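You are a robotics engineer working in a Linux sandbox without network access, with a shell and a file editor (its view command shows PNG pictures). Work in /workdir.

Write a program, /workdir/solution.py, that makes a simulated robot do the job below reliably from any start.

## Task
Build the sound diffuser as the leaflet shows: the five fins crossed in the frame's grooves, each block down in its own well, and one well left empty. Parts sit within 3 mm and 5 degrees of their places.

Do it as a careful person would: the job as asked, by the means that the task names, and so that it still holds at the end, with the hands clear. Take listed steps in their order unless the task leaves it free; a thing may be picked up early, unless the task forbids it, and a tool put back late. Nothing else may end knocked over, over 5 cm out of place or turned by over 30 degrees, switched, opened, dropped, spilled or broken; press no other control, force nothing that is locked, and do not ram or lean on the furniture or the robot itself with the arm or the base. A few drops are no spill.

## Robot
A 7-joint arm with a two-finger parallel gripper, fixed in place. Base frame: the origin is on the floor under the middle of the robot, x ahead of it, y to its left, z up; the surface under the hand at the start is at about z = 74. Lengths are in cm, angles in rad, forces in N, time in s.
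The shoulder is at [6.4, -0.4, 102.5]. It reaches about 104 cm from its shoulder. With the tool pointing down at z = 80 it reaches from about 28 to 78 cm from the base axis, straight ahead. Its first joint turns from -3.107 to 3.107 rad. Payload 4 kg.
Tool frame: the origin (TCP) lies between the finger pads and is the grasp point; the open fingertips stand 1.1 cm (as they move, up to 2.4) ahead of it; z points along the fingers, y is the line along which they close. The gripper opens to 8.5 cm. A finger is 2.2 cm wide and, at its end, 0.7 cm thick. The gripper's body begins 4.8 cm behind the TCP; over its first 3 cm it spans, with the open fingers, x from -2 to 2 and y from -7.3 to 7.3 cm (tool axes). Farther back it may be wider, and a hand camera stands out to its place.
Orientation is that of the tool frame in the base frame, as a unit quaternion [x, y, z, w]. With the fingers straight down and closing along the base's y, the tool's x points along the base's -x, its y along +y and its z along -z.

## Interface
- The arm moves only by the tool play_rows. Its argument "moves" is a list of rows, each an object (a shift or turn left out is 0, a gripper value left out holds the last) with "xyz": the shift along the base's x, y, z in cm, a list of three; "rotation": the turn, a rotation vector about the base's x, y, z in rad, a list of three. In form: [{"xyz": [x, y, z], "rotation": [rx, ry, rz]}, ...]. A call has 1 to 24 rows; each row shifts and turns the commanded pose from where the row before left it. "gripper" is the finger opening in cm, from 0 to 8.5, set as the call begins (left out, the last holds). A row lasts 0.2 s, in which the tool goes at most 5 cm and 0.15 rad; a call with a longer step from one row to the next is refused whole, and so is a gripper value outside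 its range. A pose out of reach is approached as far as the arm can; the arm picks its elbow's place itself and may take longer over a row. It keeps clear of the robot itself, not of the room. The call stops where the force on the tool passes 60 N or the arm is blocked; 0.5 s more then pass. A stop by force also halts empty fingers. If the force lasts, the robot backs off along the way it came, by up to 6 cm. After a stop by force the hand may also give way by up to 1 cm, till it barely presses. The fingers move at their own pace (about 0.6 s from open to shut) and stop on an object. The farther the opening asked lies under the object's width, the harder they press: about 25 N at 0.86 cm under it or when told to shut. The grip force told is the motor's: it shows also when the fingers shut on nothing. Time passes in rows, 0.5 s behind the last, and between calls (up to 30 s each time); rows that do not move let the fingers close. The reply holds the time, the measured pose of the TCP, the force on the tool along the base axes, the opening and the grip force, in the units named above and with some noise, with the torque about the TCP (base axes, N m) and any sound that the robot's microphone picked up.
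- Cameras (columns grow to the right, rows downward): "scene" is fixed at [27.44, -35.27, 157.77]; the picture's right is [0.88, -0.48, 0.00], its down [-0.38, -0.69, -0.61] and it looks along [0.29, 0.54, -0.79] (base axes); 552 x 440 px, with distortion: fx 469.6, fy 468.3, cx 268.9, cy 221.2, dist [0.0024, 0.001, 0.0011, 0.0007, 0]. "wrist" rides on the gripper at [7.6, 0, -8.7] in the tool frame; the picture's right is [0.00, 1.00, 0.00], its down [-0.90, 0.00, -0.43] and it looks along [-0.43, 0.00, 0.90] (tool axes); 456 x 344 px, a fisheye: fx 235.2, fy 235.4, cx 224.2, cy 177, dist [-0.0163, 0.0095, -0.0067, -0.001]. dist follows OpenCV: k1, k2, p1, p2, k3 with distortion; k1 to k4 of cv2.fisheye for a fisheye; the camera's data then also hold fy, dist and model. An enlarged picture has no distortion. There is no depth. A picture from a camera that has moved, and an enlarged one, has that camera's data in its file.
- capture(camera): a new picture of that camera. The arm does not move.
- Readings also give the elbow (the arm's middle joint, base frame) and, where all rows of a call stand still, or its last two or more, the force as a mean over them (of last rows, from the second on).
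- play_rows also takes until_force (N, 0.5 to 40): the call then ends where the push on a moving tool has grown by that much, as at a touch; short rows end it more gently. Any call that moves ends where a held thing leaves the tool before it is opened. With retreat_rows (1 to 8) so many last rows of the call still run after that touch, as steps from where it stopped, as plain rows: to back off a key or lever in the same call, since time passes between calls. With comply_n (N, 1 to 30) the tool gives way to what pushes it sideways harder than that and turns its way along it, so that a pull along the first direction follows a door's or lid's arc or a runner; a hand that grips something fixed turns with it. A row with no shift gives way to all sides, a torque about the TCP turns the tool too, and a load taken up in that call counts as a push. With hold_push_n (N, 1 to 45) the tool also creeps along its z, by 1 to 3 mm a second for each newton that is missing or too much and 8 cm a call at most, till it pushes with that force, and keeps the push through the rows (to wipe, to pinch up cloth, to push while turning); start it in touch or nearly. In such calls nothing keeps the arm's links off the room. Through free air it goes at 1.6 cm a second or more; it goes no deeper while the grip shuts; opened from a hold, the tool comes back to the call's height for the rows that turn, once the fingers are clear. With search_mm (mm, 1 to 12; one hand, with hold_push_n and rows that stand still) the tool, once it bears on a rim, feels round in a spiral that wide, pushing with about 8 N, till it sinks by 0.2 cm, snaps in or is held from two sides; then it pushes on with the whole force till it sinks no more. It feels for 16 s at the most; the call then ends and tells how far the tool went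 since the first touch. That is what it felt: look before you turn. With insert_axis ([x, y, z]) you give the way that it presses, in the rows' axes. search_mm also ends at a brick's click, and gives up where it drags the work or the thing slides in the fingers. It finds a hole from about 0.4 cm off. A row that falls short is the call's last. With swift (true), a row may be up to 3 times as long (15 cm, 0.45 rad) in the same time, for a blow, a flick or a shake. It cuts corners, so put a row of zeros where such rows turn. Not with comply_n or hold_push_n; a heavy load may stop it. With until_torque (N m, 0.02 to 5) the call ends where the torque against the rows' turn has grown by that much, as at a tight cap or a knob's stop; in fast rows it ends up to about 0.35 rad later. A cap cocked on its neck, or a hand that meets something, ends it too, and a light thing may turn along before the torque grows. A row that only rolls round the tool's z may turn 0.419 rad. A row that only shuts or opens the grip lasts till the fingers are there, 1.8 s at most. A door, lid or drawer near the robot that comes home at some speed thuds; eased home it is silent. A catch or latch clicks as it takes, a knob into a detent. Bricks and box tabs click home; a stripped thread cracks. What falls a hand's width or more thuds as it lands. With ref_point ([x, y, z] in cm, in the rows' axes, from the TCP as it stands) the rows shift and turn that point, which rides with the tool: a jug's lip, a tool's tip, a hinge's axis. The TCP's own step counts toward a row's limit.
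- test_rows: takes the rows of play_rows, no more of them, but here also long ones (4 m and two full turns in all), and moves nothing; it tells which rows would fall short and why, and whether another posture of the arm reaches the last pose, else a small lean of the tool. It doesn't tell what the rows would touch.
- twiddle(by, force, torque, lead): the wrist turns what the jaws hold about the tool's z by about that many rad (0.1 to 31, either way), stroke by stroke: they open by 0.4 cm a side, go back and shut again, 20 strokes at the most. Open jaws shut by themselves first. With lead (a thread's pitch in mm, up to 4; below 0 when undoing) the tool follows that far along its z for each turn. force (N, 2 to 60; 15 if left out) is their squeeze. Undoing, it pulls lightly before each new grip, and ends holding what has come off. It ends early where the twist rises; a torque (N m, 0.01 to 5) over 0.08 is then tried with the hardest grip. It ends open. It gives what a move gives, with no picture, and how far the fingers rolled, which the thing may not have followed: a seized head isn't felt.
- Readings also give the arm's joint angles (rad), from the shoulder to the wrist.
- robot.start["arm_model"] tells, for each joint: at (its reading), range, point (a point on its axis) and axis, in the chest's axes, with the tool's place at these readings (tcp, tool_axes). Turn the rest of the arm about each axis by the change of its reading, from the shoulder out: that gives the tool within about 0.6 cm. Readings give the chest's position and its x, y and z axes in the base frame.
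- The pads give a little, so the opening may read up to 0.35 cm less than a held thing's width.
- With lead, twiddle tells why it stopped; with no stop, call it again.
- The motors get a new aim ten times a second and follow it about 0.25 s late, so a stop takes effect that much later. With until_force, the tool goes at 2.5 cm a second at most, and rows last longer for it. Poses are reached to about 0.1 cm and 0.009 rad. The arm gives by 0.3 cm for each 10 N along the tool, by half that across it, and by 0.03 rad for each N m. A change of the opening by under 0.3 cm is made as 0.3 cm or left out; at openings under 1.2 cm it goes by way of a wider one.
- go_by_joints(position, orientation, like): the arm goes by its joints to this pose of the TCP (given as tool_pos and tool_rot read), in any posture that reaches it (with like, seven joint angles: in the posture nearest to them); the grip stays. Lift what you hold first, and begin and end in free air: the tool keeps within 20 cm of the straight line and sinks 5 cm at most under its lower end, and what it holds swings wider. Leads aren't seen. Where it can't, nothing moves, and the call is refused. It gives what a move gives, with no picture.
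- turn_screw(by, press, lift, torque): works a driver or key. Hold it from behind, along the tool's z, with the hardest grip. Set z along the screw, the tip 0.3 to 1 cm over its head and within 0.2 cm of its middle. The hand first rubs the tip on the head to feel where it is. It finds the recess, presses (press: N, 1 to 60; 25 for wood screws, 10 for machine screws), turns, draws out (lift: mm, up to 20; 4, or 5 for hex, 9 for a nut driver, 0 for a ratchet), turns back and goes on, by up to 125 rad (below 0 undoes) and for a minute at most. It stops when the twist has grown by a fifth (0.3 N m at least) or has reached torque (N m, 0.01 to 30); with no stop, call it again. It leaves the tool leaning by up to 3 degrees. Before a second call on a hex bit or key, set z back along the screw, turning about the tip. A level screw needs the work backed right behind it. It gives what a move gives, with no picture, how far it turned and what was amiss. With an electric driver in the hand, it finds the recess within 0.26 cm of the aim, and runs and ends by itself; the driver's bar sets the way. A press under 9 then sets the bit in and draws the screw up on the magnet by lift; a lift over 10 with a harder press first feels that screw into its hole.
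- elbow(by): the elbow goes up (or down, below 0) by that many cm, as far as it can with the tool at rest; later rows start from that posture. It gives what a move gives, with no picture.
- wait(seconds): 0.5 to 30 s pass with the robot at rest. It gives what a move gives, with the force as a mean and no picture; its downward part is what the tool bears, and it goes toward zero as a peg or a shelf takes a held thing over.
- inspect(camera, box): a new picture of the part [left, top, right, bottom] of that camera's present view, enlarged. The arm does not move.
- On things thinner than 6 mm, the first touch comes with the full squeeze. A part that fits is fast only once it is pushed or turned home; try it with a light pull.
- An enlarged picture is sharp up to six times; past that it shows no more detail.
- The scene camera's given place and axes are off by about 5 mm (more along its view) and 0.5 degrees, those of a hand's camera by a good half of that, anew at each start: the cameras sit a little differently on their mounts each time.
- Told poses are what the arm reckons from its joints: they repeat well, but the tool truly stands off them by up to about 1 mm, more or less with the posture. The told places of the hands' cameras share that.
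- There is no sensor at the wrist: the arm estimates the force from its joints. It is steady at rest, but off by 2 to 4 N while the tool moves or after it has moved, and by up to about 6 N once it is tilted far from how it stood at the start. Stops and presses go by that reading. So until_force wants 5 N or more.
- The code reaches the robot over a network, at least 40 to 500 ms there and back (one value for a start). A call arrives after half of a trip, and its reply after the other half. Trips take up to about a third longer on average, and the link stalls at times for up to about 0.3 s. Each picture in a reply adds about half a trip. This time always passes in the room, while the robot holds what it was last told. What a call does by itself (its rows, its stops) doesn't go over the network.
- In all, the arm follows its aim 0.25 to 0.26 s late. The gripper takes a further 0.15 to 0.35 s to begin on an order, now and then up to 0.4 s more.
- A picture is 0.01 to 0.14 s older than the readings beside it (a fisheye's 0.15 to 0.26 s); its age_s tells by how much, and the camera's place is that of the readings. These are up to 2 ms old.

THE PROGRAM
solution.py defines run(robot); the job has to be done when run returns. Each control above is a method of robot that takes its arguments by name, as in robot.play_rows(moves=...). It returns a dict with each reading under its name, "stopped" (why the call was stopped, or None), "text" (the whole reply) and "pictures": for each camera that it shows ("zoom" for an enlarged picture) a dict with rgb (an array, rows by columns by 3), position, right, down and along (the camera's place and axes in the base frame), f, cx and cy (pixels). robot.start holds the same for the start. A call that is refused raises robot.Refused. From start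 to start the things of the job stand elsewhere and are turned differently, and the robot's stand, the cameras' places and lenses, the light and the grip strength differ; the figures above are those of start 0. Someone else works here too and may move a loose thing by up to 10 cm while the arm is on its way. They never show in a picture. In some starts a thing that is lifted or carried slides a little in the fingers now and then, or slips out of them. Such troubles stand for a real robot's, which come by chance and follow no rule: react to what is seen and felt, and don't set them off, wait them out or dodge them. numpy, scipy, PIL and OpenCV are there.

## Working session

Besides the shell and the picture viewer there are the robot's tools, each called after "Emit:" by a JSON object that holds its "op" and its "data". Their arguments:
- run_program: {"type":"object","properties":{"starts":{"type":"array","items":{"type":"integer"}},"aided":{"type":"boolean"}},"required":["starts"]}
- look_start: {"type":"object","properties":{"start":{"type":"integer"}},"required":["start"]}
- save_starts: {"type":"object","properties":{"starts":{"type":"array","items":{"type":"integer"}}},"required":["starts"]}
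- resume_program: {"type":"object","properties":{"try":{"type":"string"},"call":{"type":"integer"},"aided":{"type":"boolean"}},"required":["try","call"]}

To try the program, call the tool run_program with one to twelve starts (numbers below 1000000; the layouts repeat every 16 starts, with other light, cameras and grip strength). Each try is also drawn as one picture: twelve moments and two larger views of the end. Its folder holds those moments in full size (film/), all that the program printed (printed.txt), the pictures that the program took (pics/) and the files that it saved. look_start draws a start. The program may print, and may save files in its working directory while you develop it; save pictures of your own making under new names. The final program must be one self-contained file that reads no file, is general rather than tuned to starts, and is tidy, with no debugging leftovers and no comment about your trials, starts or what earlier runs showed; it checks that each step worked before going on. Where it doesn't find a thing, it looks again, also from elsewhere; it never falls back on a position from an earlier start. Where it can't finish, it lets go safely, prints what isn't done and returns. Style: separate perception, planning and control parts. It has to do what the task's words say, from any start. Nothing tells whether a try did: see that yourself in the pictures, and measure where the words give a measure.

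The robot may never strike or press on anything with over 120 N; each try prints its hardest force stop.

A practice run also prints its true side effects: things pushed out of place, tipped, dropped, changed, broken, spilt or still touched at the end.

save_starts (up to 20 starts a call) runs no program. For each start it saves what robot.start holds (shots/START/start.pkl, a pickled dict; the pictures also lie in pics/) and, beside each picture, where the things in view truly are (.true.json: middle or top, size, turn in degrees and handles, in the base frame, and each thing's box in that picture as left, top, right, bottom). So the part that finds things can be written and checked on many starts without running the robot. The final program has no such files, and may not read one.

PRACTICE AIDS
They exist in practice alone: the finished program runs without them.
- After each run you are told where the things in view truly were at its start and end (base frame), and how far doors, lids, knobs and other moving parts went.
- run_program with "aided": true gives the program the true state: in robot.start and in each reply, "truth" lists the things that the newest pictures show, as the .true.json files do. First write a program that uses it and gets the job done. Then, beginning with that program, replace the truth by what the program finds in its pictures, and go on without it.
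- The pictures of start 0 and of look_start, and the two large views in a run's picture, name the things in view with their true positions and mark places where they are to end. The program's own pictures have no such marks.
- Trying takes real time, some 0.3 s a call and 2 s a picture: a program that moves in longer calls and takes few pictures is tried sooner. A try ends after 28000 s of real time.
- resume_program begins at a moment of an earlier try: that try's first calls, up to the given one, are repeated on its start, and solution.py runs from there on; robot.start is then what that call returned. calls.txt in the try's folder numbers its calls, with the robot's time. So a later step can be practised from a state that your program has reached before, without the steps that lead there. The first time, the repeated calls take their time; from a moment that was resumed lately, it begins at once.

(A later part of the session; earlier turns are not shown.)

```bash
cd /workdir; wc -l src/* dev/*; cat dev/build.sh; cat src/p0_head.py src/p1_geometry.py src/p2_models.py
```

```text
    22 src/p0_head.py
   141 src/p1_geometry.py
   144 src/p2_models.py
   196 src/p3_edges.py
   111 src/p4a_find.py
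   220 src/p4b_parts.py
   355 src/p5_planning.py
   139 src/p6_control.py
   318 src/p7_job.py
  1631 dev/_all.py
     3 dev/build.sh
     3 dev/calib.pkl
    42 dev/dbg.py
     8 dev/jt.py
    63 dev/lib.py
    20 dev/meas.py
    11 dev/t1.py
    13 dev/t10.py
    14 dev/t11.py
    11 dev/t12.py
    32 dev/t13.py
    11 dev/t14.py
    34 dev/t2.py
     5 dev/t3.py
    37 dev/t4.py
    31 dev/t5.py
     6 dev/t6.py
    14 dev/t7.py
    14 dev/t8.py
    21 dev/t9.py
    70 dev/x1.py
    18 dev/x2.py
     6 dev/x3.py
  3764 total
#!/bin/bash
# build.sh [extra]: concatenates the parts (and a dev tail) into solution.py
cd /workdir; cat src/p*.py > solution.py; for x in "$@"; do cat dev/$x >> solution.py; done; python3 -m py_compile solution.py
"""Builds the sound diffuser: five fins crossed in the frame, then eleven blocks in their wells.

Parts of this file: geometry, models of the kit and the hand, perception, planning, control, the job.
Lengths are in cm, angles in rad, forces in N. A pose is a 4 x 4 matrix.
"""
import itertools
from collections import Counter
from dataclasses import dataclass, field, replace
from functools import cached_property, lru_cache

import cv2
import numpy as np
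from scipy import ndimage
from scipy.optimize import linear_sum_assignment
from scipy.spatial import cKDTree
from scipy.spatial.transform import Rotation


class Trouble(Exception):
    """A step did not work out."""


# ======================================================================================================
# Geometry
# ======================================================================================================

X, Y, Z = np.eye(3)


def unit(v):
    v = np.asarray(v, float)
    return v / np.maximum(np.linalg.norm(v, axis=-1, keepdims=True), 1e-12)


def wrap(angle):
    return (angle + np.pi) % (2 * np.pi) - np.pi


def turn(vector):
    return cv2.Rodrigues(np.asarray(vector, float))[0]


def turn_vector(rotation):
    return Rotation.from_matrix(rotation).as_rotvec()


def pose(position=(0, 0, 0), rotation=None):
    result = np.eye(4)
    result[:3, 3] = position
    if rotation is not None:
        result[:3, :3] = rotation
    return result


def inverse(a):
    return pose(-a[:3, :3].T @ a[:3, 3], a[:3, :3].T)


def carry(a, points):
    return np.asarray(points, float) @ a[:3, :3].T + a[:3, 3]


def shifted(a, by):
    return pose(a[:3, 3] + by, a[:3, :3])


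def spun(vector):
    return pose(rotation=turn(vector))


def nudge(six):
    """The pose made of a shift and a rotation vector."""
    return pose(six[:3], turn(six[3:6]))


def apart(a, b):
    """Distance and angle between two poses."""
    return np.linalg.norm(a[:3, 3] - b[:3, 3]), np.linalg.norm(turn_vector(a[:3, :3] @ b[:3, :3].T))


def between(a, b, share):
    """The pose that lies a share of the way from a to b."""
    return pose(a[:3, 3] + share * (b[:3, 3] - a[:3, 3]), turn(share * turn_vector(b[:3, :3] @ a[:3, :3].T)) @ a[:3, :3])


def heading(direction):
    return np.arctan2(direction[1], direction[0])


def lean(direction):
    """Angle between a line and the vertical."""
    return np.arccos(min(1.0, abs(direction[2])))


def swing(start, end):
    """Rotation vector of the shortest turn from one direction to another."""
    axis = np.cross(start, end)
    return unit(axis) * np.arctan2(np.linalg.norm(axis), np.dot(start, end))


def lattice(*axes):
    return np.stack(np.meshgrid(*axes, indexing="ij"), -1)


@dataclass
class Box:
    pose: np.ndarray
    half: np.ndarray

    @staticmethod
    def between(low, high):
        low, high = np.minimum(low, high), np.maximum(low, high)
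        return Box(pose((low + high) / 2), (high - low) / 2)

    @property
    def centre(self):
        return self.pose[:3, 3]

    def moved(self, by):
        return Box(by @ self.pose, self.half)

    def grown(self, margin):
        return Box(self.pose, self.half + margin)

    def corners(self):
        return carry(self.pose, np.array(list(itertools.product((-1, 1), repeat=3))) * self.half)

    def skin(self, spacing):
        """Points all over the surface."""
        grid = lattice(*[np.linspace(-h, h, int(np.ceil(2 * h / spacing)) + 1) for h in self.half]).reshape(-1, 3)
        return carry(self.pose, grid[np.isclose(np.abs(grid), self.half).any(1)])

    def distance(self, points):
        """Distance of points from the box, below zero inside it."""
        over = np.abs((points - self.centre) @ self.pose[:3, :3]) - self.half
        return np.linalg.norm(np.maximum(over, 0), axis=-1) + np.minimum(over.max(-1), 0)

    def hides(self, eye, points):
        """Whether the box lies between the eye and each point."""
        start = (eye - self.centre) @ self.pose[:3, :3]
        way = (points - eye) @ self.pose[:3, :3]
        way = np.where(np.abs(way) < 1e-9, 1e-9, way)
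        one, other = (-self.half - start) / way, (self.half - start) / way
        enter, leave = np.minimum(one, other).max(-1), np.maximum(one, other).min(-1)
        return (enter < leave) & (enter < 1) & (leave > 0)


def gaps(boxes, others, places=(np.eye(4),), horizon=3.0):
    """How far the boxes stay from the others when carried to each place: below zero in overlap, horizon at most."""
    poses = (np.array(places)[:, None] @ np.array([box.pose for box in boxes])).reshape(-1, 4, 4)
    halves = np.tile([box.half for box in boxes], (len(places), 1))
    radii, result = np.linalg.norm(halves, axis=1), np.full(len(poses), horizon)
    for other in others:
        near = np.flatnonzero(other.distance(poses[:, :3, 3]) - radii < result)
        local = inverse(other.pose) @ poses[near]
        sides = local[:, :3, :3].swapaxes(1, 2)
        crossed = np.cross(sides[:, :, None], np.eye(3)).reshape(-1, 9, 3)
        axes = np.concatenate([sides, np.broadcast_to(np.eye(3), sides.shape), unit(crossed + 1e-9)], 1)
        clear = (np.abs(axes @ local[:, :3, 3:]) - np.abs(axes @ local[:, :3, :3]) @ halves[near, :, None])[..., 0]
        result[near] = np.minimum(result[near], (clear - np.abs(axes) @ other.half).max(1))
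    return result.reshape(len(places), -1).min(1)


# ======================================================================================================
# Models of the kit and the hand
# ======================================================================================================

TABLE_HEIGHT = 74.0             # roughly; the frame's rim gives the exact height
BOARD_THICKNESS = 0.9
RIM_HEIGHT = 3.4                # of the frame, over the board
DEPTH = 2.6                     # of the wells, and the height of a fin
PITCH, WELL, GROOVE, GROOVE_DEPTH, WALL = 4.45, 4.05, 0.55, 0.5, 0.7
FIN_THICKNESS = 0.4
ROWS, COLUMNS = 3, 4            # along the frame's x and y
INSIDE = np.array([ROWS * PITCH - FIN_THICKNESS, COLUMNS * PITCH - FIN_THICKNESS]) / 2
OUTSIDE = INSIDE + GROOVE_DEPTH + WALL
BLOCK_WIDTH = 3.9
BLOCK_LENGTH = {"cream": 4.6, "orange": 6.6, "teal": 8.6, "brown": 10.6}    # in the leaflet's order
FIN_LENGTH = {"long": 18.1, "short": 13.65}
STOCK = {"long": 2, "short": 3, "cream": 3, "orange": 3, "teal": 3, "brown": 2}
ROUNDING, BLOCK_ROUNDING = 0.03, 0.1        # radii of the edges


def middles(count):
    """Places of so many things in a centred row, one pitch apart."""
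    return (np.arange(count) - (count - 1) / 2) * PITCH


class Shape:
    """A solid made of boxes, with points along its outer edges and the normals of the faces that meet there."""

    def __init__(self, boxes, colour, spacing, rounding=ROUNDING, keep=None):
        self.boxes, self.colour, self.rounding = boxes, colour, rounding
        corners = np.concatenate([box.corners() for box in boxes])
        self.hull = Box.between(corners.min(0), corners.max(0))
        rows = [row for box in boxes for row in self._edge_points(box, spacing)]
        point, along, one, other, span = (np.array(column) for column in zip(*rows))
        outer = np.ones(len(point), bool) if keep is None else keep(point, along)
        for box in boxes:
            for side in (one - other, other - one):
                outer &= box.distance(point + 0.02 * side) > 0
        self.point, self.along, self.one, self.other, self.span = (
            column[outer] for column in (point, along, one, other, span))

    @staticmethod
    def _edge_points(box, spacing):
        for axis, first, second in itertools.product(range(3), (-1, 1), (-1, 1)):
            along, one, other = np.roll(np.eye(3), -axis, 0) * [[1], [first], [second]]
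            length = 2 * box.half[axis] - 0.24
            count = max(1, round(length / spacing))
            for share in (np.arange(count) + 0.5) / count - 0.5:
                yield box.centre + (one + other) * box.half + along * share * length, along, one, other, length / count


def frame_shape():
    """The frame. Its origin is in the middle at the height of the rim; its y runs along the long side."""
    boxes = []
    for axis, count in ((0, COLUMNS), (1, ROWS)):
        order = [axis, 1 - axis, 2]
        inside, outside, width = INSIDE[axis], OUTSIDE[axis], OUTSIDE[1 - axis]
        ends = [-width + WALL, *np.add.outer(middles(count - 1), [-GROOVE / 2, GROOVE / 2]).ravel(), width - WALL]
        for side in (-1, 1):
            spans = [([side * (outside - WALL), -width, -RIM_HEIGHT], [side * outside, width, 0])]
            spans += [([side * inside, a, -RIM_HEIGHT], [side * (outside - WALL), b, 0])
                      for a, b in zip(ends[::2], ends[1::2])]
            boxes += [Box.between(np.array(low)[order], np.array(high)[order]) for low, high in spans]
    return Shape(boxes, "wood", 0.6, keep=lambda point, along: point[:, 2] > -1.8)


def fin_shape(kind):
    """A fin, with its x along its length and its z up as it sits in the frame."""
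    length, half = FIN_LENGTH[kind] / 2, FIN_THICKNESS / 2
    notches, side = (middles(COLUMNS - 1), 1) if kind == "long" else (middles(ROWS - 1), -1)
    ends = [-length, *np.add.outer(notches, [-GROOVE / 2, GROOVE / 2]).ravel(), length]
    boxes = [Box.between([-length, -half, 0], [length, half, -side * DEPTH / 2])]
    boxes += [Box.between([a, -half, 0], [b, half, side * DEPTH / 2]) for a, b in zip(ends[::2], ends[1::2])]
    return Shape(boxes, "black", 0.45)


def block_shape(colour):
    """A block, with its z along its length."""
    return Shape([Box(pose(), np.array([BLOCK_WIDTH, BLOCK_WIDTH, BLOCK_LENGTH[colour]]) / 2)], colour, 0.55, BLOCK_ROUNDING)


FRAME = frame_shape()
WALLS = [Box.between([*(side * OUTSIDE), 0], [*np.where(axis, side * INSIDE, -side * OUTSIDE), -RIM_HEIGHT])
         for side in (-1, 1) for axis in ([True, False], [False, True])]
FLOOR = Box.between([*(-OUTSIDE - 1), -RIM_HEIGHT], [*(OUTSIDE + 1), -DEPTH])       # with the stops at the corners
TABLE = Box.between([-60, -90, -RIM_HEIGHT - BOARD_THICKNESS], [60, 90, -20])
BOARD = Box.between([-17, -35, -RIM_HEIGHT - BOARD_THICKNESS], [17, 35, -RIM_HEIGHT])       # seen from the frame
LEAFLET = Shape([Box.between([-21, -14.85, -0.1], [21, 14.85, 0]),          # the sheet, x to the right and y up
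                 Box.between([5.7, -13.7, 0], [14.45, -6.9, 0.06])], "white", 1.0)      # its drawing from above
PRINTED_TINTS = {"cream": (0.15, 0.32), "orange": (0.55, 0.52), "teal": (-0.45, 0.0), "brown": (0.34, 0.2),
                 "empty": (0.03, 0.05)}
SHAPES = {**{kind: fin_shape(kind) for kind in FIN_LENGTH}, **{kind: block_shape(kind) for kind in BLOCK_LENGTH}}

SHOULDER = np.array([6.0, 0, 102.5])
UPPER_ARM, FOREARM, HAND_LENGTH = 42.08, 31.43, 30.95
FULL_OPENING = 8.5
CAMERA_ON_HAND = pose([7.62, 0, -8.69], np.array([[0, 1, 0], [-0.9028, 0, -0.43], [-0.43, 0, 0.9028]]).T)


def fingertip(opening):
    """How far the fingertips stand ahead of the TCP; they swing forward on their links as they close."""
    return np.sqrt(5.75 ** 2 - (3.7 - (FULL_OPENING - opening) / 2) ** 2) - 3.3


def link(start, end, width, thickness):
    """A box from one (y, z) point of the tool frame to another."""
    start, end = np.array([0, *start]), np.array([0, *end])
    along = unit(end - start)
    return Box(pose((start + end) / 2, np.column_stack([X, np.cross(along, X), along])),
               np.array([width, thickness, np.linalg.norm(end - start)]) / 2)


@lru_cache(None)
def finger_boxes(opening):
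    """The pads and their links in the tool frame."""
    gap, tip, boxes = opening / 2, fingertip(opening), []
    elbow = (5.5 + 0.7 * np.sqrt(opening / FULL_OPENING), -6.35 - 2.4 * opening / FULL_OPENING)
    for side in (-1, 1):
        flip = np.array([side, 1])
        boxes += [Box.between([-1.1, side * gap, tip - 3.8], [1.1, side * (gap + 0.75), tip]),
                  link(flip * (gap + 0.75, tip - 1.7), flip * (gap + 2.5, tip - 4.9), 2.0, 1.0),
                  Box.between([-1.95, side * (gap + 0.1), tip - 5.3], [1.95, side * (gap + 1.5), tip - 3.8]),
                  link(flip * (gap + 0.77, tip - 4.45), flip * (1.32, -7.75), 3.9, 1.3),
                  link(flip * (gap + 2.57, tip - 4.6), flip * elbow, 2.8, 1.2),
                  link(flip * (3.0, -8.35), flip * elbow, 2.8, 1.4)]
    return boxes


HAND_BODY = [Box.between([-3.0, -4.2, -9], [3.0, 4.2, -6.3]),           # the palm
             Box.between([-3.9, -3.9, -15], [3.9, 3.9, -9]),
             Box.between([-4.6, -4.6, -35], [4.6, 4.6, -15]),
             Box.between([-6.5, -2.2, -13], [-3, 2.2, -7.8]),
             Box.between([3, -4.8, -18], [8.2, 4.8, -11.5]),
             Box(CAMERA_ON_HAND @ pose(-1.3 * Z), np.array([1.8, 1.8, 1.6]))]


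def hand_boxes(opening):
    return finger_boxes(round(opening, 1)) + HAND_BODY


def limb(start, end, radius):
    """A box around a link of the arm."""
    return Box(pose((start + end) / 2, turn(swing(Z, unit(end - start)))),
               radius + Z * np.linalg.norm(end - start) / 2)
```

```bash
cd /workdir; cat src/p3_edges.py src/p4a_find.py
```

```text
# ======================================================================================================
# Perception: pictures, and the fitting of a shape's edges to them
# ======================================================================================================

class View:
    """A picture with its camera, and the boxes of the robot that hide things in it."""

    def __init__(self, picture, mount=None, hand=()):
        self.rgb = np.asarray(picture["rgb"], np.float32)
        axes = np.column_stack([picture["right"], picture["down"], picture["along"]])
        told = pose(picture["position"], Rotation.from_matrix(axes).as_matrix())
        self.camera = told if mount is None else told @ mount
        self.eye = self.camera[:3, 3]
        self.focal = np.array([picture["f"], picture.get("fy", picture["f"])])
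        self.middle = np.array([picture["cx"], picture["cy"]])
        self.fisheye = picture.get("model") == "fisheye"
        self.distortion = picture.get("dist")
        self.size = np.array(self.rgb.shape[1::-1])
        self.hand = list(hand)
        self.likeness = {}

    def project(self, points):
        local = (points - self.eye) @ self.camera[:3, :3]
        flat = local[..., :2] / np.maximum(local[..., 2:], 1e-3)
        square = (flat ** 2).sum(-1, keepdims=True)
        if self.fisheye:
            radius = np.sqrt(square) + 1e-9
            angle = np.arctan(radius)
            flat = flat * angle * np.polyval([*self.distortion[::-1], 1], angle ** 2) / radius
        elif self.distortion is not None:
            k1, k2, p1, p2, k3 = self.distortion
            flat = (flat * np.polyval([k3, k2, k1, 1], square) + np.array([p2, p1]) * square
                    + 2 * flat * (flat @ [p2, p1])[..., None])
        return np.clip(flat * self.focal + self.middle, -9999, 9999)

    def realign(self, seen, true):
        """Moves the camera so that what it showed at one pose lies at another."""
        change = true @ inverse(seen)
        self.camera = change @ self.camera
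        self.eye = self.camera[:3, 3]
        return self

    def within(self, pixels, border=3):
        inside = ((pixels >= border) & (pixels <= self.size - 1 - border)).all(-1)
        if self.fisheye:
            inside &= np.linalg.norm((pixels - self.middle) / self.focal, axis=-1) < 0.97
        return inside

    def sees(self, points, blockers=()):
        seen = self.within(self.project(points))
        for box in [*self.hand, *blockers]:
            seen[seen] = ~box.hides(self.eye, points[seen])
        return seen

    @cached_property
    def clear(self):
        """A map that is 1 where the picture shows the room and not the hand."""
        clear = self.within(lattice(*map(np.arange, self.size)).swapaxes(0, 1)).astype(np.float32).copy()
        for box in self.hand:
            cv2.fillConvexPoly(clear, cv2.convexHull(self.project(box.grown(0.2).skin(2.0)).astype(np.int32)), 0)
        return clear

    def read(self, layer, points):
        """Values of a picture-sized array where the points appear."""
        pixels = self.project(points).astype(np.float32)
        count = pixels.size // 2
        padded = np.resize(pixels, (count // 1024 + 1, 1024, 2))
        values = cv2.remap(layer, padded, None, cv2.INTER_LINEAR, borderMode=cv2.BORDER_REPLICATE)
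        return values.reshape(-1, *layer.shape[2:])[:count].reshape(*pixels.shape[:-1], *layer.shape[2:])


class EdgeSearch:
    """Short search lines across the edges of a shape, laid where one view should show them."""

    STEPS = 20
    CONTRAST = np.array([[0.33, 0.34, 0.33], [1.0, -1.0, 0.0], [0.5, 0.5, -1.0]]).T

    def __init__(self, view, shape, place, reach, blockers):
        self.view = view
        eye = carry(inverse(place), view.eye)
        ray = unit(shape.point - eye)
        first, second = -(shape.one * ray).sum(1), -(shape.other * ray).sum(1)
        outline = np.minimum(first, second) < 0.08
        corner = unit(shape.one + shape.other)
        across = unit(np.cross(shape.along, ray))
        across *= np.where((across * corner).sum(1) < 0, -1, 1)[:, None]
        point = shape.point + shape.rounding * (np.where(outline[:, None], across, corner) - shape.one - shape.other)
        seen = (np.maximum(first, second) > 0.1) & (np.abs((shape.along * ray).sum(1)) < 0.96)
        for box in shape.boxes:
            seen[seen] = ~box.hides(eye, (shape.point + 0.03 * corner)[seen])
        seen[seen] = view.sees(carry(place, point[seen]), blockers)
        self.point, self.outline = point[seen], outline[seen]
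        self.count = len(self.point)
        if self.count:
            axes = place[:3, :3].T
            self.start, self.along, self.across = carry(place, self.point), shape.along[seen] @ axes, across[seen] @ axes
            self._scan(shape.span[seen], shape.colour, reach)

    def _scan(self, span, colour, reach):
        view = self.view
        self.pixel = 0.01 / np.linalg.norm(view.project(self.start + 0.01 * self.across) - view.project(self.start), axis=1)
        self.step = np.maximum(reach / self.STEPS, 0.4 * self.pixel)
        self.offsets = np.arange(-self.STEPS, self.STEPS + 1) * self.step[:, None]
        line = self.start[:, None] + self.offsets[..., None] * self.across[:, None]
        sideways = np.linspace(-0.4, 0.4, 5)[:, None, None] * span[:, None] * self.along
        profile = view.read(view.rgb, line + sideways[:, :, None]).mean(0)
        slope = ndimage.gaussian_filter1d(profile, 1.3, axis=1, order=1, mode="nearest")
        level = ndimage.gaussian_filter1d(profile.mean(2), 8, axis=1, mode="nearest")
        self.slope = np.linalg.norm(slope @ self.CONTRAST, axis=2)
        contrast = self.slope * np.maximum(3.3, 2.5 * self.pixel / self.step)[:, None] / (level + 25)
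        self.strength = contrast / (contrast + 0.12)
        if colour in view.likeness:
            inward = np.maximum(3.0 * self.pixel, 0.15)[:, None, None] * self.across[:, None]
            inner, outer = (view.read(view.likeness[colour], line + side * inward) for side in (-1, 1))
            match = np.where(self.outline[:, None], inner * (1 - 0.4 * outer), np.minimum(inner, outer))
            self.strength *= np.minimum(0.1 + 1.2 * match, 1)
        peak = (self.slope >= np.roll(self.slope, 1, 1)) & (self.slope > np.roll(self.slope, -1, 1))
        peak[:, [0, -1]] = False
        self.strength *= peak

    def match(self, place, tolerance):
        """Picks on each line the edge that suits this pose best."""
        self.tolerance = np.maximum(tolerance, 0.8 * self.pixel)
        expected = ((carry(place, self.point) - self.start) * self.across).sum(1)
        miss = (self.offsets - expected[:, None]) / self.tolerance[:, None]
        merit = self.strength * np.exp(-0.5 * miss ** 2)
        rows, best = np.arange(self.count), np.clip(merit.argmax(1), 1, 2 * self.STEPS - 1)
        before, at, after = (self.slope[rows, best + shift] for shift in (-1, 0, 1))
        fraction = np.clip(0.5 * (after - before) / np.maximum(2 * at - before - after, 1e-6), -0.5, 0.5)
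        self.found = self.start + (self.offsets[rows, best] + fraction * self.step)[:, None] * self.across
        self.normal = unit(np.cross(self.along, self.found - self.view.eye))
        self.merit = merit[rows, best]

    def residuals(self, place):
        gaps = ((carry(place, self.point) - self.found) * self.normal).sum(1)
        return gaps * np.sqrt(self.merit) / self.tolerance


@dataclass
class Fit:
    pose: np.ndarray
    score: float                # how well the visible edges were found, 0 to 1
    count: int                  # of visible edge points
    values: np.ndarray = None


def fit_edges(shape, views, place, spread, reach, blockers=(), finest=0.03):
    """Finds the values for which place(values, view number) lays the shape's edges on those in the views.

    spread is how far each value is expected to lie from zero; reach is how far off the edges may be at first.
    """
    spread, values = np.asarray(spread, float), np.zeros(len(spread))
    tolerance, searches = reach / 2, {}
    while True:
        searches = {n: EdgeSearch(view, shape, place(values, n), 2.5 * tolerance, blockers) for n, view in enumerate(views)}
        searches = {n: search for n, search in searches.items() if search.count}
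        if not searches:
            return Fit(place(values, 0), 0.0, 0, values)

        def residuals(trial):
            return np.concatenate([search.residuals(place(trial, n)) for n, search in searches.items()] + [trial / spread])

        for narrowing in (1.0, 0.8, 0.6):
            for n, search in searches.items():
                search.match(place(values, n), max(finest, tolerance * narrowing))
            now = residuals(values)
            slopes = np.column_stack([(residuals(values + 1e-5 * axis) - now) / 1e-5 for axis in np.eye(len(values))])
            values = values - np.linalg.solve(slopes.T @ slopes, slopes.T @ now)
        if tolerance <= 1.5 * finest:
            break
        tolerance = max(finest, 0.45 * tolerance)
    for n, search in searches.items():
        search.match(place(values, n), 1.5 * finest)
    merit = np.concatenate([search.merit for search in searches.values()])
    return Fit(place(values, 0), merit.mean(), len(merit), values)


def fit_pose(shape, views, guess, spread, reach, blockers=(), about=None, finest=0.03):
    """Refines a pose; spread gives its three shifts and three turns in the frame about (else in its own)."""
    about = guess if about is None else about
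    rest = inverse(about) @ guess
    return fit_edges(shape, views, lambda values, n: about @ nudge(values) @ rest, spread, reach, blockers, finest)


def calibrate_mount(views, frame):
    """From several views of the frame: how the wrist camera truly sits on its mount, and the frame's pose."""
    def place(values, n):
        camera = views[n].camera
        true = frame @ nudge(values[6:12]) @ nudge(values[12 + 6 * n:18 + 6 * n])
        return camera @ inverse(nudge(values[:6])) @ inverse(camera) @ true

    spread = [0.3] * 3 + [0.006] * 3 + [1.0] * 3 + [1e-4, 1e-4, 0.05] + ([0.012] * 3 + [0.001] * 3) * len(views)
    fit = fit_edges(FRAME, views, place, spread, 1.0)
    return nudge(fit.values[:6]), frame @ nudge(fit.values[6:12]), fit.score


# ======================================================================================================
# Perception: colours, the frame and the leaflet
# ======================================================================================================

def ramp(value, low, high):
    return np.clip((value - low) / (high - low), 0, 1).astype(np.float32)


def tints(rgb):
    """Red over green and green over blue, as logarithms."""
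    log = np.log(rgb + 6)
    return log[..., 0] - log[..., 1], log[..., 1] - log[..., 2]


def find_frame(view):
    """Looks for a ring of wood with grey on both sides, and refines it by its edges. Its x points outward."""
    cell, middle = 0.4, RIM_HEIGHT / 2
    plane = lattice(np.arange(20, 100, cell), np.arange(-70, 70, cell), [TABLE_HEIGHT + BOARD_THICKNESS + middle])[:, :, 0]
    warmth, seen = view.read(sum(tints(cv2.GaussianBlur(view.rgb, (0, 0), 0.8))), plane), view.sees(plane)
    wood = np.percentile(warmth[seen], 75)
    woody = np.where(seen, ramp(np.abs(warmth - wood), 0.45, 0.15), 0.5).astype(np.float32)
    patch, guesses = lattice(*[np.arange(-48, 49) * cell] * 2, [0])[:, :, 0], []
    for yaw in np.radians(np.arange(-90, 90, 5)):
        out = (np.abs(patch @ turn(yaw * Z))[..., :2] - OUTSIDE).max(-1)
        rim, within, beyond = (cv2.filter2D(woody, -1, mask / np.float32(mask.sum()))
                               for mask in ((-1.2 < out) & (out < 0), out < -3, (2 < out) & (out < 5)))
        merit = rim - 0.6 * within - 0.6 * beyond
        guesses.append((merit.max(), pose(plane.reshape(-1, 3)[merit.argmax()] + middle * Z, turn(yaw * Z))))
    guess = max(guesses, key=lambda entry: entry[0])[1]
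    fits = [fit_pose(FRAME, [view], shifted(guess, by), [1, 1, 0.3, 1e-4, 1e-4, 0.05], 0.8, finest=0.08)
            for by in 0.7 * np.array([0 * X, X, Y, -X, -Y])]
    return max(fits, key=lambda fit: fit.score)


class Palette:
    """Tells the kit's colours in one camera's pictures, from the way it shows the grey board and the table."""

    def __init__(self, views, frame):
        spots = lattice(np.arange(-33, 16, 1.5), np.arange(-30, 31, 1.5), [-RIM_HEIGHT]).reshape(-1, 3)
        on_board = (BOARD.distance(spots - 0.1 * Z) < 0) & (FRAME.hull.distance(spots) > 3)
        self.board_spots = carry(frame, spots[on_board])
        board = self._typical(views, self.board_spots)
        self.balance = board.mean() / board
        self.table_tint = tints(self.balance * self._typical(views, carry(frame, spots[BOARD.distance(spots) > 3])))

    @staticmethod
    def _typical(views, spots):
        colours = np.concatenate([view.read(view.rgb, spots)[view.sees(spots)] for view in views])
        return np.median(colours / colours.mean(1, keepdims=True), axis=0) * np.median(colours)

    def balanced(self, view):
        return cv2.GaussianBlur(view.rgb, (0, 0), 0.9) * self.balance

    def mark(self, view):
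        """Gives the view a map of likeness for each colour."""
        rgb = self.balanced(view)
        red, yellow = tints(rgb)
        table_red, table_yellow = self.table_tint
        rust = red - yellow * table_red / table_yellow
        warm, vivid = ramp(rust, 0.05, 0.11) * ramp(red, 0.1, 0.2), (red + 0.5 * yellow) / (table_red + 0.5 * table_yellow)
        view.likeness = {"teal": ramp(red, -0.1, -0.25),
                         "orange": warm * ramp(vivid, 1.35, 1.75),
                         "brown": warm * ramp(vivid, 2.0, 1.6) * ramp(yellow, 0.04, 0.12) * ramp(rust, 0.4, 0.3),
                         "cream": ramp(rust, -0.012, -0.035) * ramp(yellow, 0.1, 0.2) * ramp(red, -0.05, 0.03),
                         "table": ramp(np.abs(rust), 0.07, 0.04) * ramp(vivid, 0.5, 0.75)}
        seen = view.sees(self.board_spots)
        level = rgb.mean(2)
        usual = np.median(view.read(level, self.board_spots)[seen]) if seen.sum() > 20 else np.median(level)
        dark = ramp(level / usual, 0.55, 0.4)
        wide = cv2.dilate(cv2.erode(dark, np.ones((33, 33))), np.ones((45, 45)))
        view.likeness["dark"] = cv2.dilate(dark * (1 - wide) * ramp(np.abs(red) + np.abs(yellow), 0.4, 0.25), np.ones((3, 3)))
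        return view


def find_leaflet(views, frame):
    """The white sheet that leans behind the frame, told by its border and by its dark drawing from above."""
    def border(box, margin):
        flat = Box(box.pose, (box.half + margin) * [1, 1, 0])
        count = np.linspace(-1, 1, 12)[:, None]
        return carry(flat.pose, np.concatenate([(count * a + side * b) * flat.half
                                                for a, b in ((X, Y), (Y, X)) for side in (-1, 1)]))

    paper, drawing = LEAFLET.boxes
    light = np.concatenate([border(paper, -0.8), border(drawing, 0.7)])
    dark = np.concatenate([border(paper, 1.2), border(drawing, -0.9)])
    feet = lattice(np.arange(12, 32), np.arange(-15, 16), [-RIM_HEIGHT - 0.5]).reshape(-1, 3)
    layers, guesses = [np.log(cv2.GaussianBlur(view.rgb, (0, 0), 1.5).min(2) + 6) for view in views], []
    for yaw, slope in itertools.product(np.radians(np.arange(-30, 31, 5)), np.radians([53, 60, 67])):
        sheet = pose(rotation=turn((yaw - np.pi / 2) * Z) @ turn(slope * X)) @ pose(paper.half * Y)
        one, other = (carry(frame, feet[:, None] + carry(sheet, points)) for points in (light, dark))
        merit = sum((np.clip(view.read(layer, one) - view.read(layer, other), -0.8, 0.8) * view.read(view.clear, other)).mean(1)
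                    for view, layer in zip(views, layers))
        guesses.append((merit.max(), frame @ shifted(sheet, feet[merit.argmax()])))
    guess = max(guesses, key=lambda entry: entry[0])[1]
    return fit_pose(LEAFLET, views, guess, [1, 0.3, 0.5, 0.06, 0.05, 0.005], 1.2, finest=0.12)


def read_plan(view, palette, leaflet):
    """The block for each well (row, column) by the leaflet's drawing from above; None if that is not legible."""
    drawing = LEAFLET.boxes[1]
    wells = list(itertools.product(range(ROWS), range(COLUMNS)))
    cells = np.array([[-middles(COLUMNS)[column], middles(ROWS)[row], 0] for row, column in wells])
    spots = cells[:, None] + lattice(*[[-0.7, 0, 0.7]] * 2, [0]).reshape(-1, 3)
    spots = carry(leaflet @ drawing.pose, spots * drawing.half[0] / OUTSIDE[1])
    seen = np.column_stack(tints(view.read(palette.balanced(view), spots).mean(1)))
    names = [colour for colour in BLOCK_LENGTH for _ in range(STOCK[colour])] + ["empty"]
    misfit = np.linalg.norm(seen[:, None] - [PRINTED_TINTS[name] for name in names], axis=2)
    chosen = linear_sum_assignment(misfit)[1]
    if not view.sees(spots.reshape(-1, 3)).all() or (misfit[range(len(wells)), chosen] > misfit.min(1) + 0.03).any():
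        return None
    return {well: names[n] for well, n in zip(wells, chosen) if names[n] != "empty"}
```

```bash
cd /workdir; cat src/p4b_parts.py
```

```text
# ======================================================================================================
# Perception: the loose parts
# ======================================================================================================

@dataclass(eq=False)
class Part:
    kind: str
    pose: np.ndarray
    score: float = 1.0

    @property
    def shape(self):
        return SHAPES[self.kind]

    @property
    def box(self):
        return self.shape.hull.moved(self.pose)


class Volume:
    """The space over the table in small cubes, with how much all views agree that a cube has each colour."""

    CELL = 0.6
    LOW, HIGH = np.array([-37, -42, 0.3 - RIM_HEIGHT - BOARD_THICKNESS]), np.array([32, 62, 12])

    def __init__(self, views, frame, known):
        self.frame = frame
        self.points = carry(frame, lattice(*[np.arange(a, b, self.CELL) for a, b in zip(self.LOW, self.HIGH)])).astype(np.float32)
        names = [*BLOCK_LENGTH, "dark"]
        total = 0
        for view in views:
            layers = np.dstack([view.likeness[name] for name in names])
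            layers = np.dstack([layers, 1 - layers.max(2), np.ones_like(view.clear)]) * view.clear[..., None]
            column, row = np.clip(view.project(self.points) + 0.5, 0, view.size - 1).astype(int).transpose(3, 0, 1, 2)
            total = total + layers[row, column]
        plain, count = total[..., -2], np.where(total[..., -1] > 2.5, total[..., -1], np.inf)
        self.colour = {name: np.clip((total[..., n] - plain) / count, 0, 1) for n, name in enumerate(names)}
        for box in known:
            self.forget(box.grown(0.5))

    def forget(self, box, names=None):
        near = tuple(slice(max(0, a), max(0, b + 1)) for a, b in zip(*np.sort(self._index(box.corners()), 0)[[0, -1]]))
        outside = box.distance(self.points[near]) > 0
        for name in names or self.colour:
            self.colour[name][near] *= outside

    def _index(self, points):
        return np.round((carry(inverse(self.frame), points) - self.LOW) / self.CELL).astype(int)

    def sample(self, name, points):
        values = ndimage.map_coordinates(self.colour[name], self._index(points).reshape(-1, 3).T, order=0)
        return values.reshape(points.shape[:-1])


BLOCK_TURNS = np.array([turn(2 * np.pi * n / count * Z) @ turn(np.radians(tilt) * Y) @ turn(spin * np.pi / 8 * Z)
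                        for tilt, count, share in ((0, 1, 1), (18, 8, 1), (45, 12, 1), (70, 16, 1), (90, 24, 0.5))
                        for n in range(int(count * share)) for spin in range(4)])


def block_guesses(volume, colour, around, count=6):
    """Unlike poses near a point in which a block fills cubes of its colour and leaves none just outside."""
    box = SHAPES[colour].hull
    inner, outer = box.grown(-0.5).skin(1.5), box.grown(0.8).skin(2.4)
    merits, places = [], around + lattice(*[np.arange(-2, 3) * 0.9] * 3).reshape(-1, 3)
    for rotation in BLOCK_TURNS:
        filled, spilt = (volume.sample(colour, places[:, None] + points @ rotation.T).mean(1) for points in (inner, outer))
        merits.append(filled - spilt)
    guesses = []
    for n in np.argsort(-np.max(merits, 1)):
        guess = pose(places[merits[n].argmax()], BLOCK_TURNS[n])
        if all(np.abs(guess[:3, :3].T @ other[:3, :3]).max(1).min() < 0.93 or abs(guess[:3, 2] @ other[:3, 2]) < 0.9
               for other in guesses):
            guesses.append(guess)
        if len(guesses) == count:
            break
    return guesses


def best_fit(kind, views, guesses, blockers, spread, reach):
    fits = [fit_pose(SHAPES[kind], views, guess, spread, reach, blockers, finest=0.06) for guess in guesses]
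    best = max(fits, key=lambda fit: fit.score * fit.count / (fit.count + 20))
    return Part(kind, best.pose, best.score if best.count > 25 else 0.0)


def credible(part, volume, others):
    """Whether a part has its edges, fills its room with its colour and lies in nothing else."""
    block = part.kind in BLOCK_LENGTH
    core = part.box.grown(-0.5 if block else -0.15)
    filled = volume.sample(part.kind if block else "dark", core.skin(1.0)).mean()
    return part.score > 0.33 and filled > 0.3 and gaps([core], others)[0] > -0.3


def find_blocks(volume, views, wanted, known):
    """Up to so many blocks of each colour; known are the boxes of other things that may hide them."""
    found, spread = [], [1, 1, 1, 0.2, 0.2, 0.2]
    for colour in sorted(wanted, key=BLOCK_LENGTH.get, reverse=True):
        core, ring = (ndimage.uniform_filter(volume.colour[colour], size) for size in (5, 15))
        promise, good = core - ring, 0
        for _ in range(wanted[colour] + 6):
            if good == wanted[colour] or promise.max() < 0.1:
                break
            around, blockers = volume.points.reshape(-1, 3)[promise.argmax()], known + [part.box for part in found]
            part = best_fit(colour, views, block_guesses(volume, colour, around), blockers, spread, 1.2)
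            variants = [part.pose @ spun(axis * np.pi / 2) for axis in (0 * X, X, Y)]
            slid = [part.pose @ pose(by * Z) for by in (-1.2, 1.2)]
            part = best_fit(colour, views, (variants if colour == "cream" else variants[:1]) + slid, blockers, spread, 0.8)
            promise[np.linalg.norm(volume.points - around, axis=-1) < 3.0] = 0
            if credible(part, volume, blockers):
                promise[part.box.distance(volume.points) < 1.5] = 0
                found.append(part)
                good += 1
    return found


def longest_bar(points, random):
    """The middle and the direction of the straight bar, as long as a fin at most, that holds most of the points."""
    def members(middle, direction):
        along = (points - middle) @ direction
        return (np.abs(along) < 9.5) & (((points - middle) ** 2).sum(1) - along ** 2 < 1.5 ** 2)

    tree, bars = cKDTree(points), []
    for first in random.choice(points, 200):
        second = points[random.choice(tree.query_ball_point(first, 12.0))]
        bars.append(((first + second) / 2, unit(second - first + 1e-3)))
    middle, direction = max(bars, key=lambda bar: members(*bar).sum())
    for _ in range(4):
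        inside = np.vstack([middle, points[members(middle, direction)]])
        direction = np.linalg.svd(inside - inside.mean(0), full_matrices=False)[2][0]
        middle = inside.mean(0) + direction * np.percentile((inside - inside.mean(0)) @ direction, [2, 98]).mean()
    return middle, direction


def find_fins(volume, views, wanted, known):
    """Up to so many fins of each kind, standing, lying or leaning."""
    found, left, random = [], dict(wanted), np.random.default_rng(0)
    points, spread = volume.points[volume.colour["dark"] > 0.55].astype(float), [1, 0.7, 0.7, 0.3, 0.06, 0.06]
    for _ in range(sum(wanted.values()) + 4):
        if len(points) < 40 or not any(left.values()):
            break
        middle, direction = longest_bar(points, random)
        across = unit(np.cross(Z, direction))
        upright = pose(middle, np.column_stack([direction, across, np.cross(direction, across)]))
        blockers, options = known + [part.box for part in found], []
        for kind, roll in itertools.product([kind for kind in left if left[kind]], range(8)):
            fit = fit_pose(SHAPES[kind], views, upright @ spun(roll * np.pi / 4 * X), spread, 0.9, blockers, finest=0.06)
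            options.append(((fit.score - 0.35) * FIN_LENGTH[kind] + 0.3 * (fit.pose[2, 2] > 0.9), kind, fit.pose))
        _, kind, place = max(options, key=lambda option: option[0])
        part = best_fit(kind, views, [place @ pose(by * X) for by in (0, -0.8, 0.8)], blockers, spread, 0.6)
        if credible(part, volume, blockers):
            found.append(part)
            left[kind] -= 1
        points = points[Box(upright, np.array([FIN_LENGTH[kind] / 2, 0, 0])).distance(points) > 2.4]
    return found


def find_clutter(volume, parts):
    """Columns over each large coloured heap that is no part of the kit."""
    heap = np.maximum.reduce([volume.colour[colour] for colour in ("teal", "orange", "brown")]) > 0.6
    for part in parts:
        heap[heap] = part.box.distance(volume.points[heap]) > 1.5
    labels = ndimage.label(ndimage.binary_opening(heap, iterations=2))[0]
    heap &= (np.bincount(labels.ravel())[labels] * volume.CELL ** 3 > 200) & (labels > 0)
    tops = {}
    for x, y, z in np.argwhere(heap):
        tops[x // 5, y // 5] = max(z, tops.get((x // 5, y // 5), 0))
    return [Box.between(volume.LOW + volume.CELL * np.array([5 * x, 5 * y, 0]),
                        volume.LOW + volume.CELL * np.array([5 * x + 4, 5 * y + 4, z])).moved(volume.frame)
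            for (x, y), z in tops.items()]


def find_bare_spots(views, frame):
    """Places on the near side of the board where all views show nothing but table."""
    spots = lattice(np.arange(-32, -21, 3), np.arange(-33, 34, 3), [-RIM_HEIGHT - BOARD_THICKNESS]).reshape(-1, 3)
    patches = carry(frame, spots[:, None] + lattice(*[[-4, -2, 0, 2, 4]] * 2, [0]).reshape(-1, 3))
    bare = sum(view.read(view.likeness["table"] * view.clear, patches) for view in views)
    seen = sum(view.read(view.clear, patches) for view in views)
    return carry(frame, spots[(bare > 0.5 * seen).mean(1) > 0.9])


def refit(part, views, blockers):
    """The part as new views show it near where it was; its score is None if they show too little of it."""
    fit = fit_pose(part.shape, views, part.pose, [0.4, 0.4, 0.4, 0.05, 0.05, 0.05], 0.6, blockers, finest=0.05)
    return Part(part.kind, fit.pose, fit.score) if fit.count > 30 else Part(part.kind, part.pose, None)


def levelled(part):
    """The part with a slight tilt taken out, as it rests on a level top."""
    axis = max((side * axis for axis in part.pose[:3, :3].T for side in (-1, 1)), key=lambda axis: axis[2])
    if lean(axis) > 0.06:
        return part
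    return Part(part.kind, pose(part.pose[:3, 3], turn(swing(axis, Z)) @ part.pose[:3, :3]), part.score)


def align_on_frame(wrist, scene, guess, frame, blockers):
    """The frame as a wrist view has it. Moves the scene view to agree, and tells whether that one can be trusted."""
    blockers = [box.grown(0.15) for box in blockers]
    near = fit_pose(FRAME, [wrist], guess, [0.1, 0.1, 0.1, 0.003, 0.003, 0.005], 0.4, blockers)
    far = fit_pose(FRAME, [scene], frame, [0.03, 0.03, 0.03, 0.001, 0.001, 0.002], 0.25, blockers)
    note("      frame", near.values[:3], near.values[3:] * 1000, round(near.score, 2), near.count, "scene", far.values[:3], round(far.score, 2), far.count)
    if near.score < 0.35:
        raise Trouble("the frame is not to be seen")
    scene.realign(far.pose, near.pose)
    return near.pose, far.score > 0.45 and far.count > 60


def fit_held(load, tool, views, blockers, exact):
    """The held part in the views. Between flat pads it can only have slid and turned in their plane."""
    spread, guess = [0.3, 0.08, 0.3, 0.005, 0.04, 0.005], tool @ load.pose
    pads = tool @ pose(1.2 * Z)
    best = fit_pose(load.shape, views, guess, spread, 0.5, blockers, pads, 0.03 if exact else 0.06)
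    if best.score < 0.55:
        for across, along, pitch in itertools.product((-0.6, 0, 0.6), (0, 0.9), (-0.25, -0.1, 0, 0.1, 0.25)):
            slid = pads @ nudge([across, 0, along, 0, pitch, 0]) @ inverse(pads) @ guess
            fit = fit_pose(load.shape, views, slid, spread, 0.6, blockers, pads, 0.03 if exact else 0.06)
            best = fit if fit.score > best.score + 0.02 and fit.count > 0.6 * best.count else best
    return best
```

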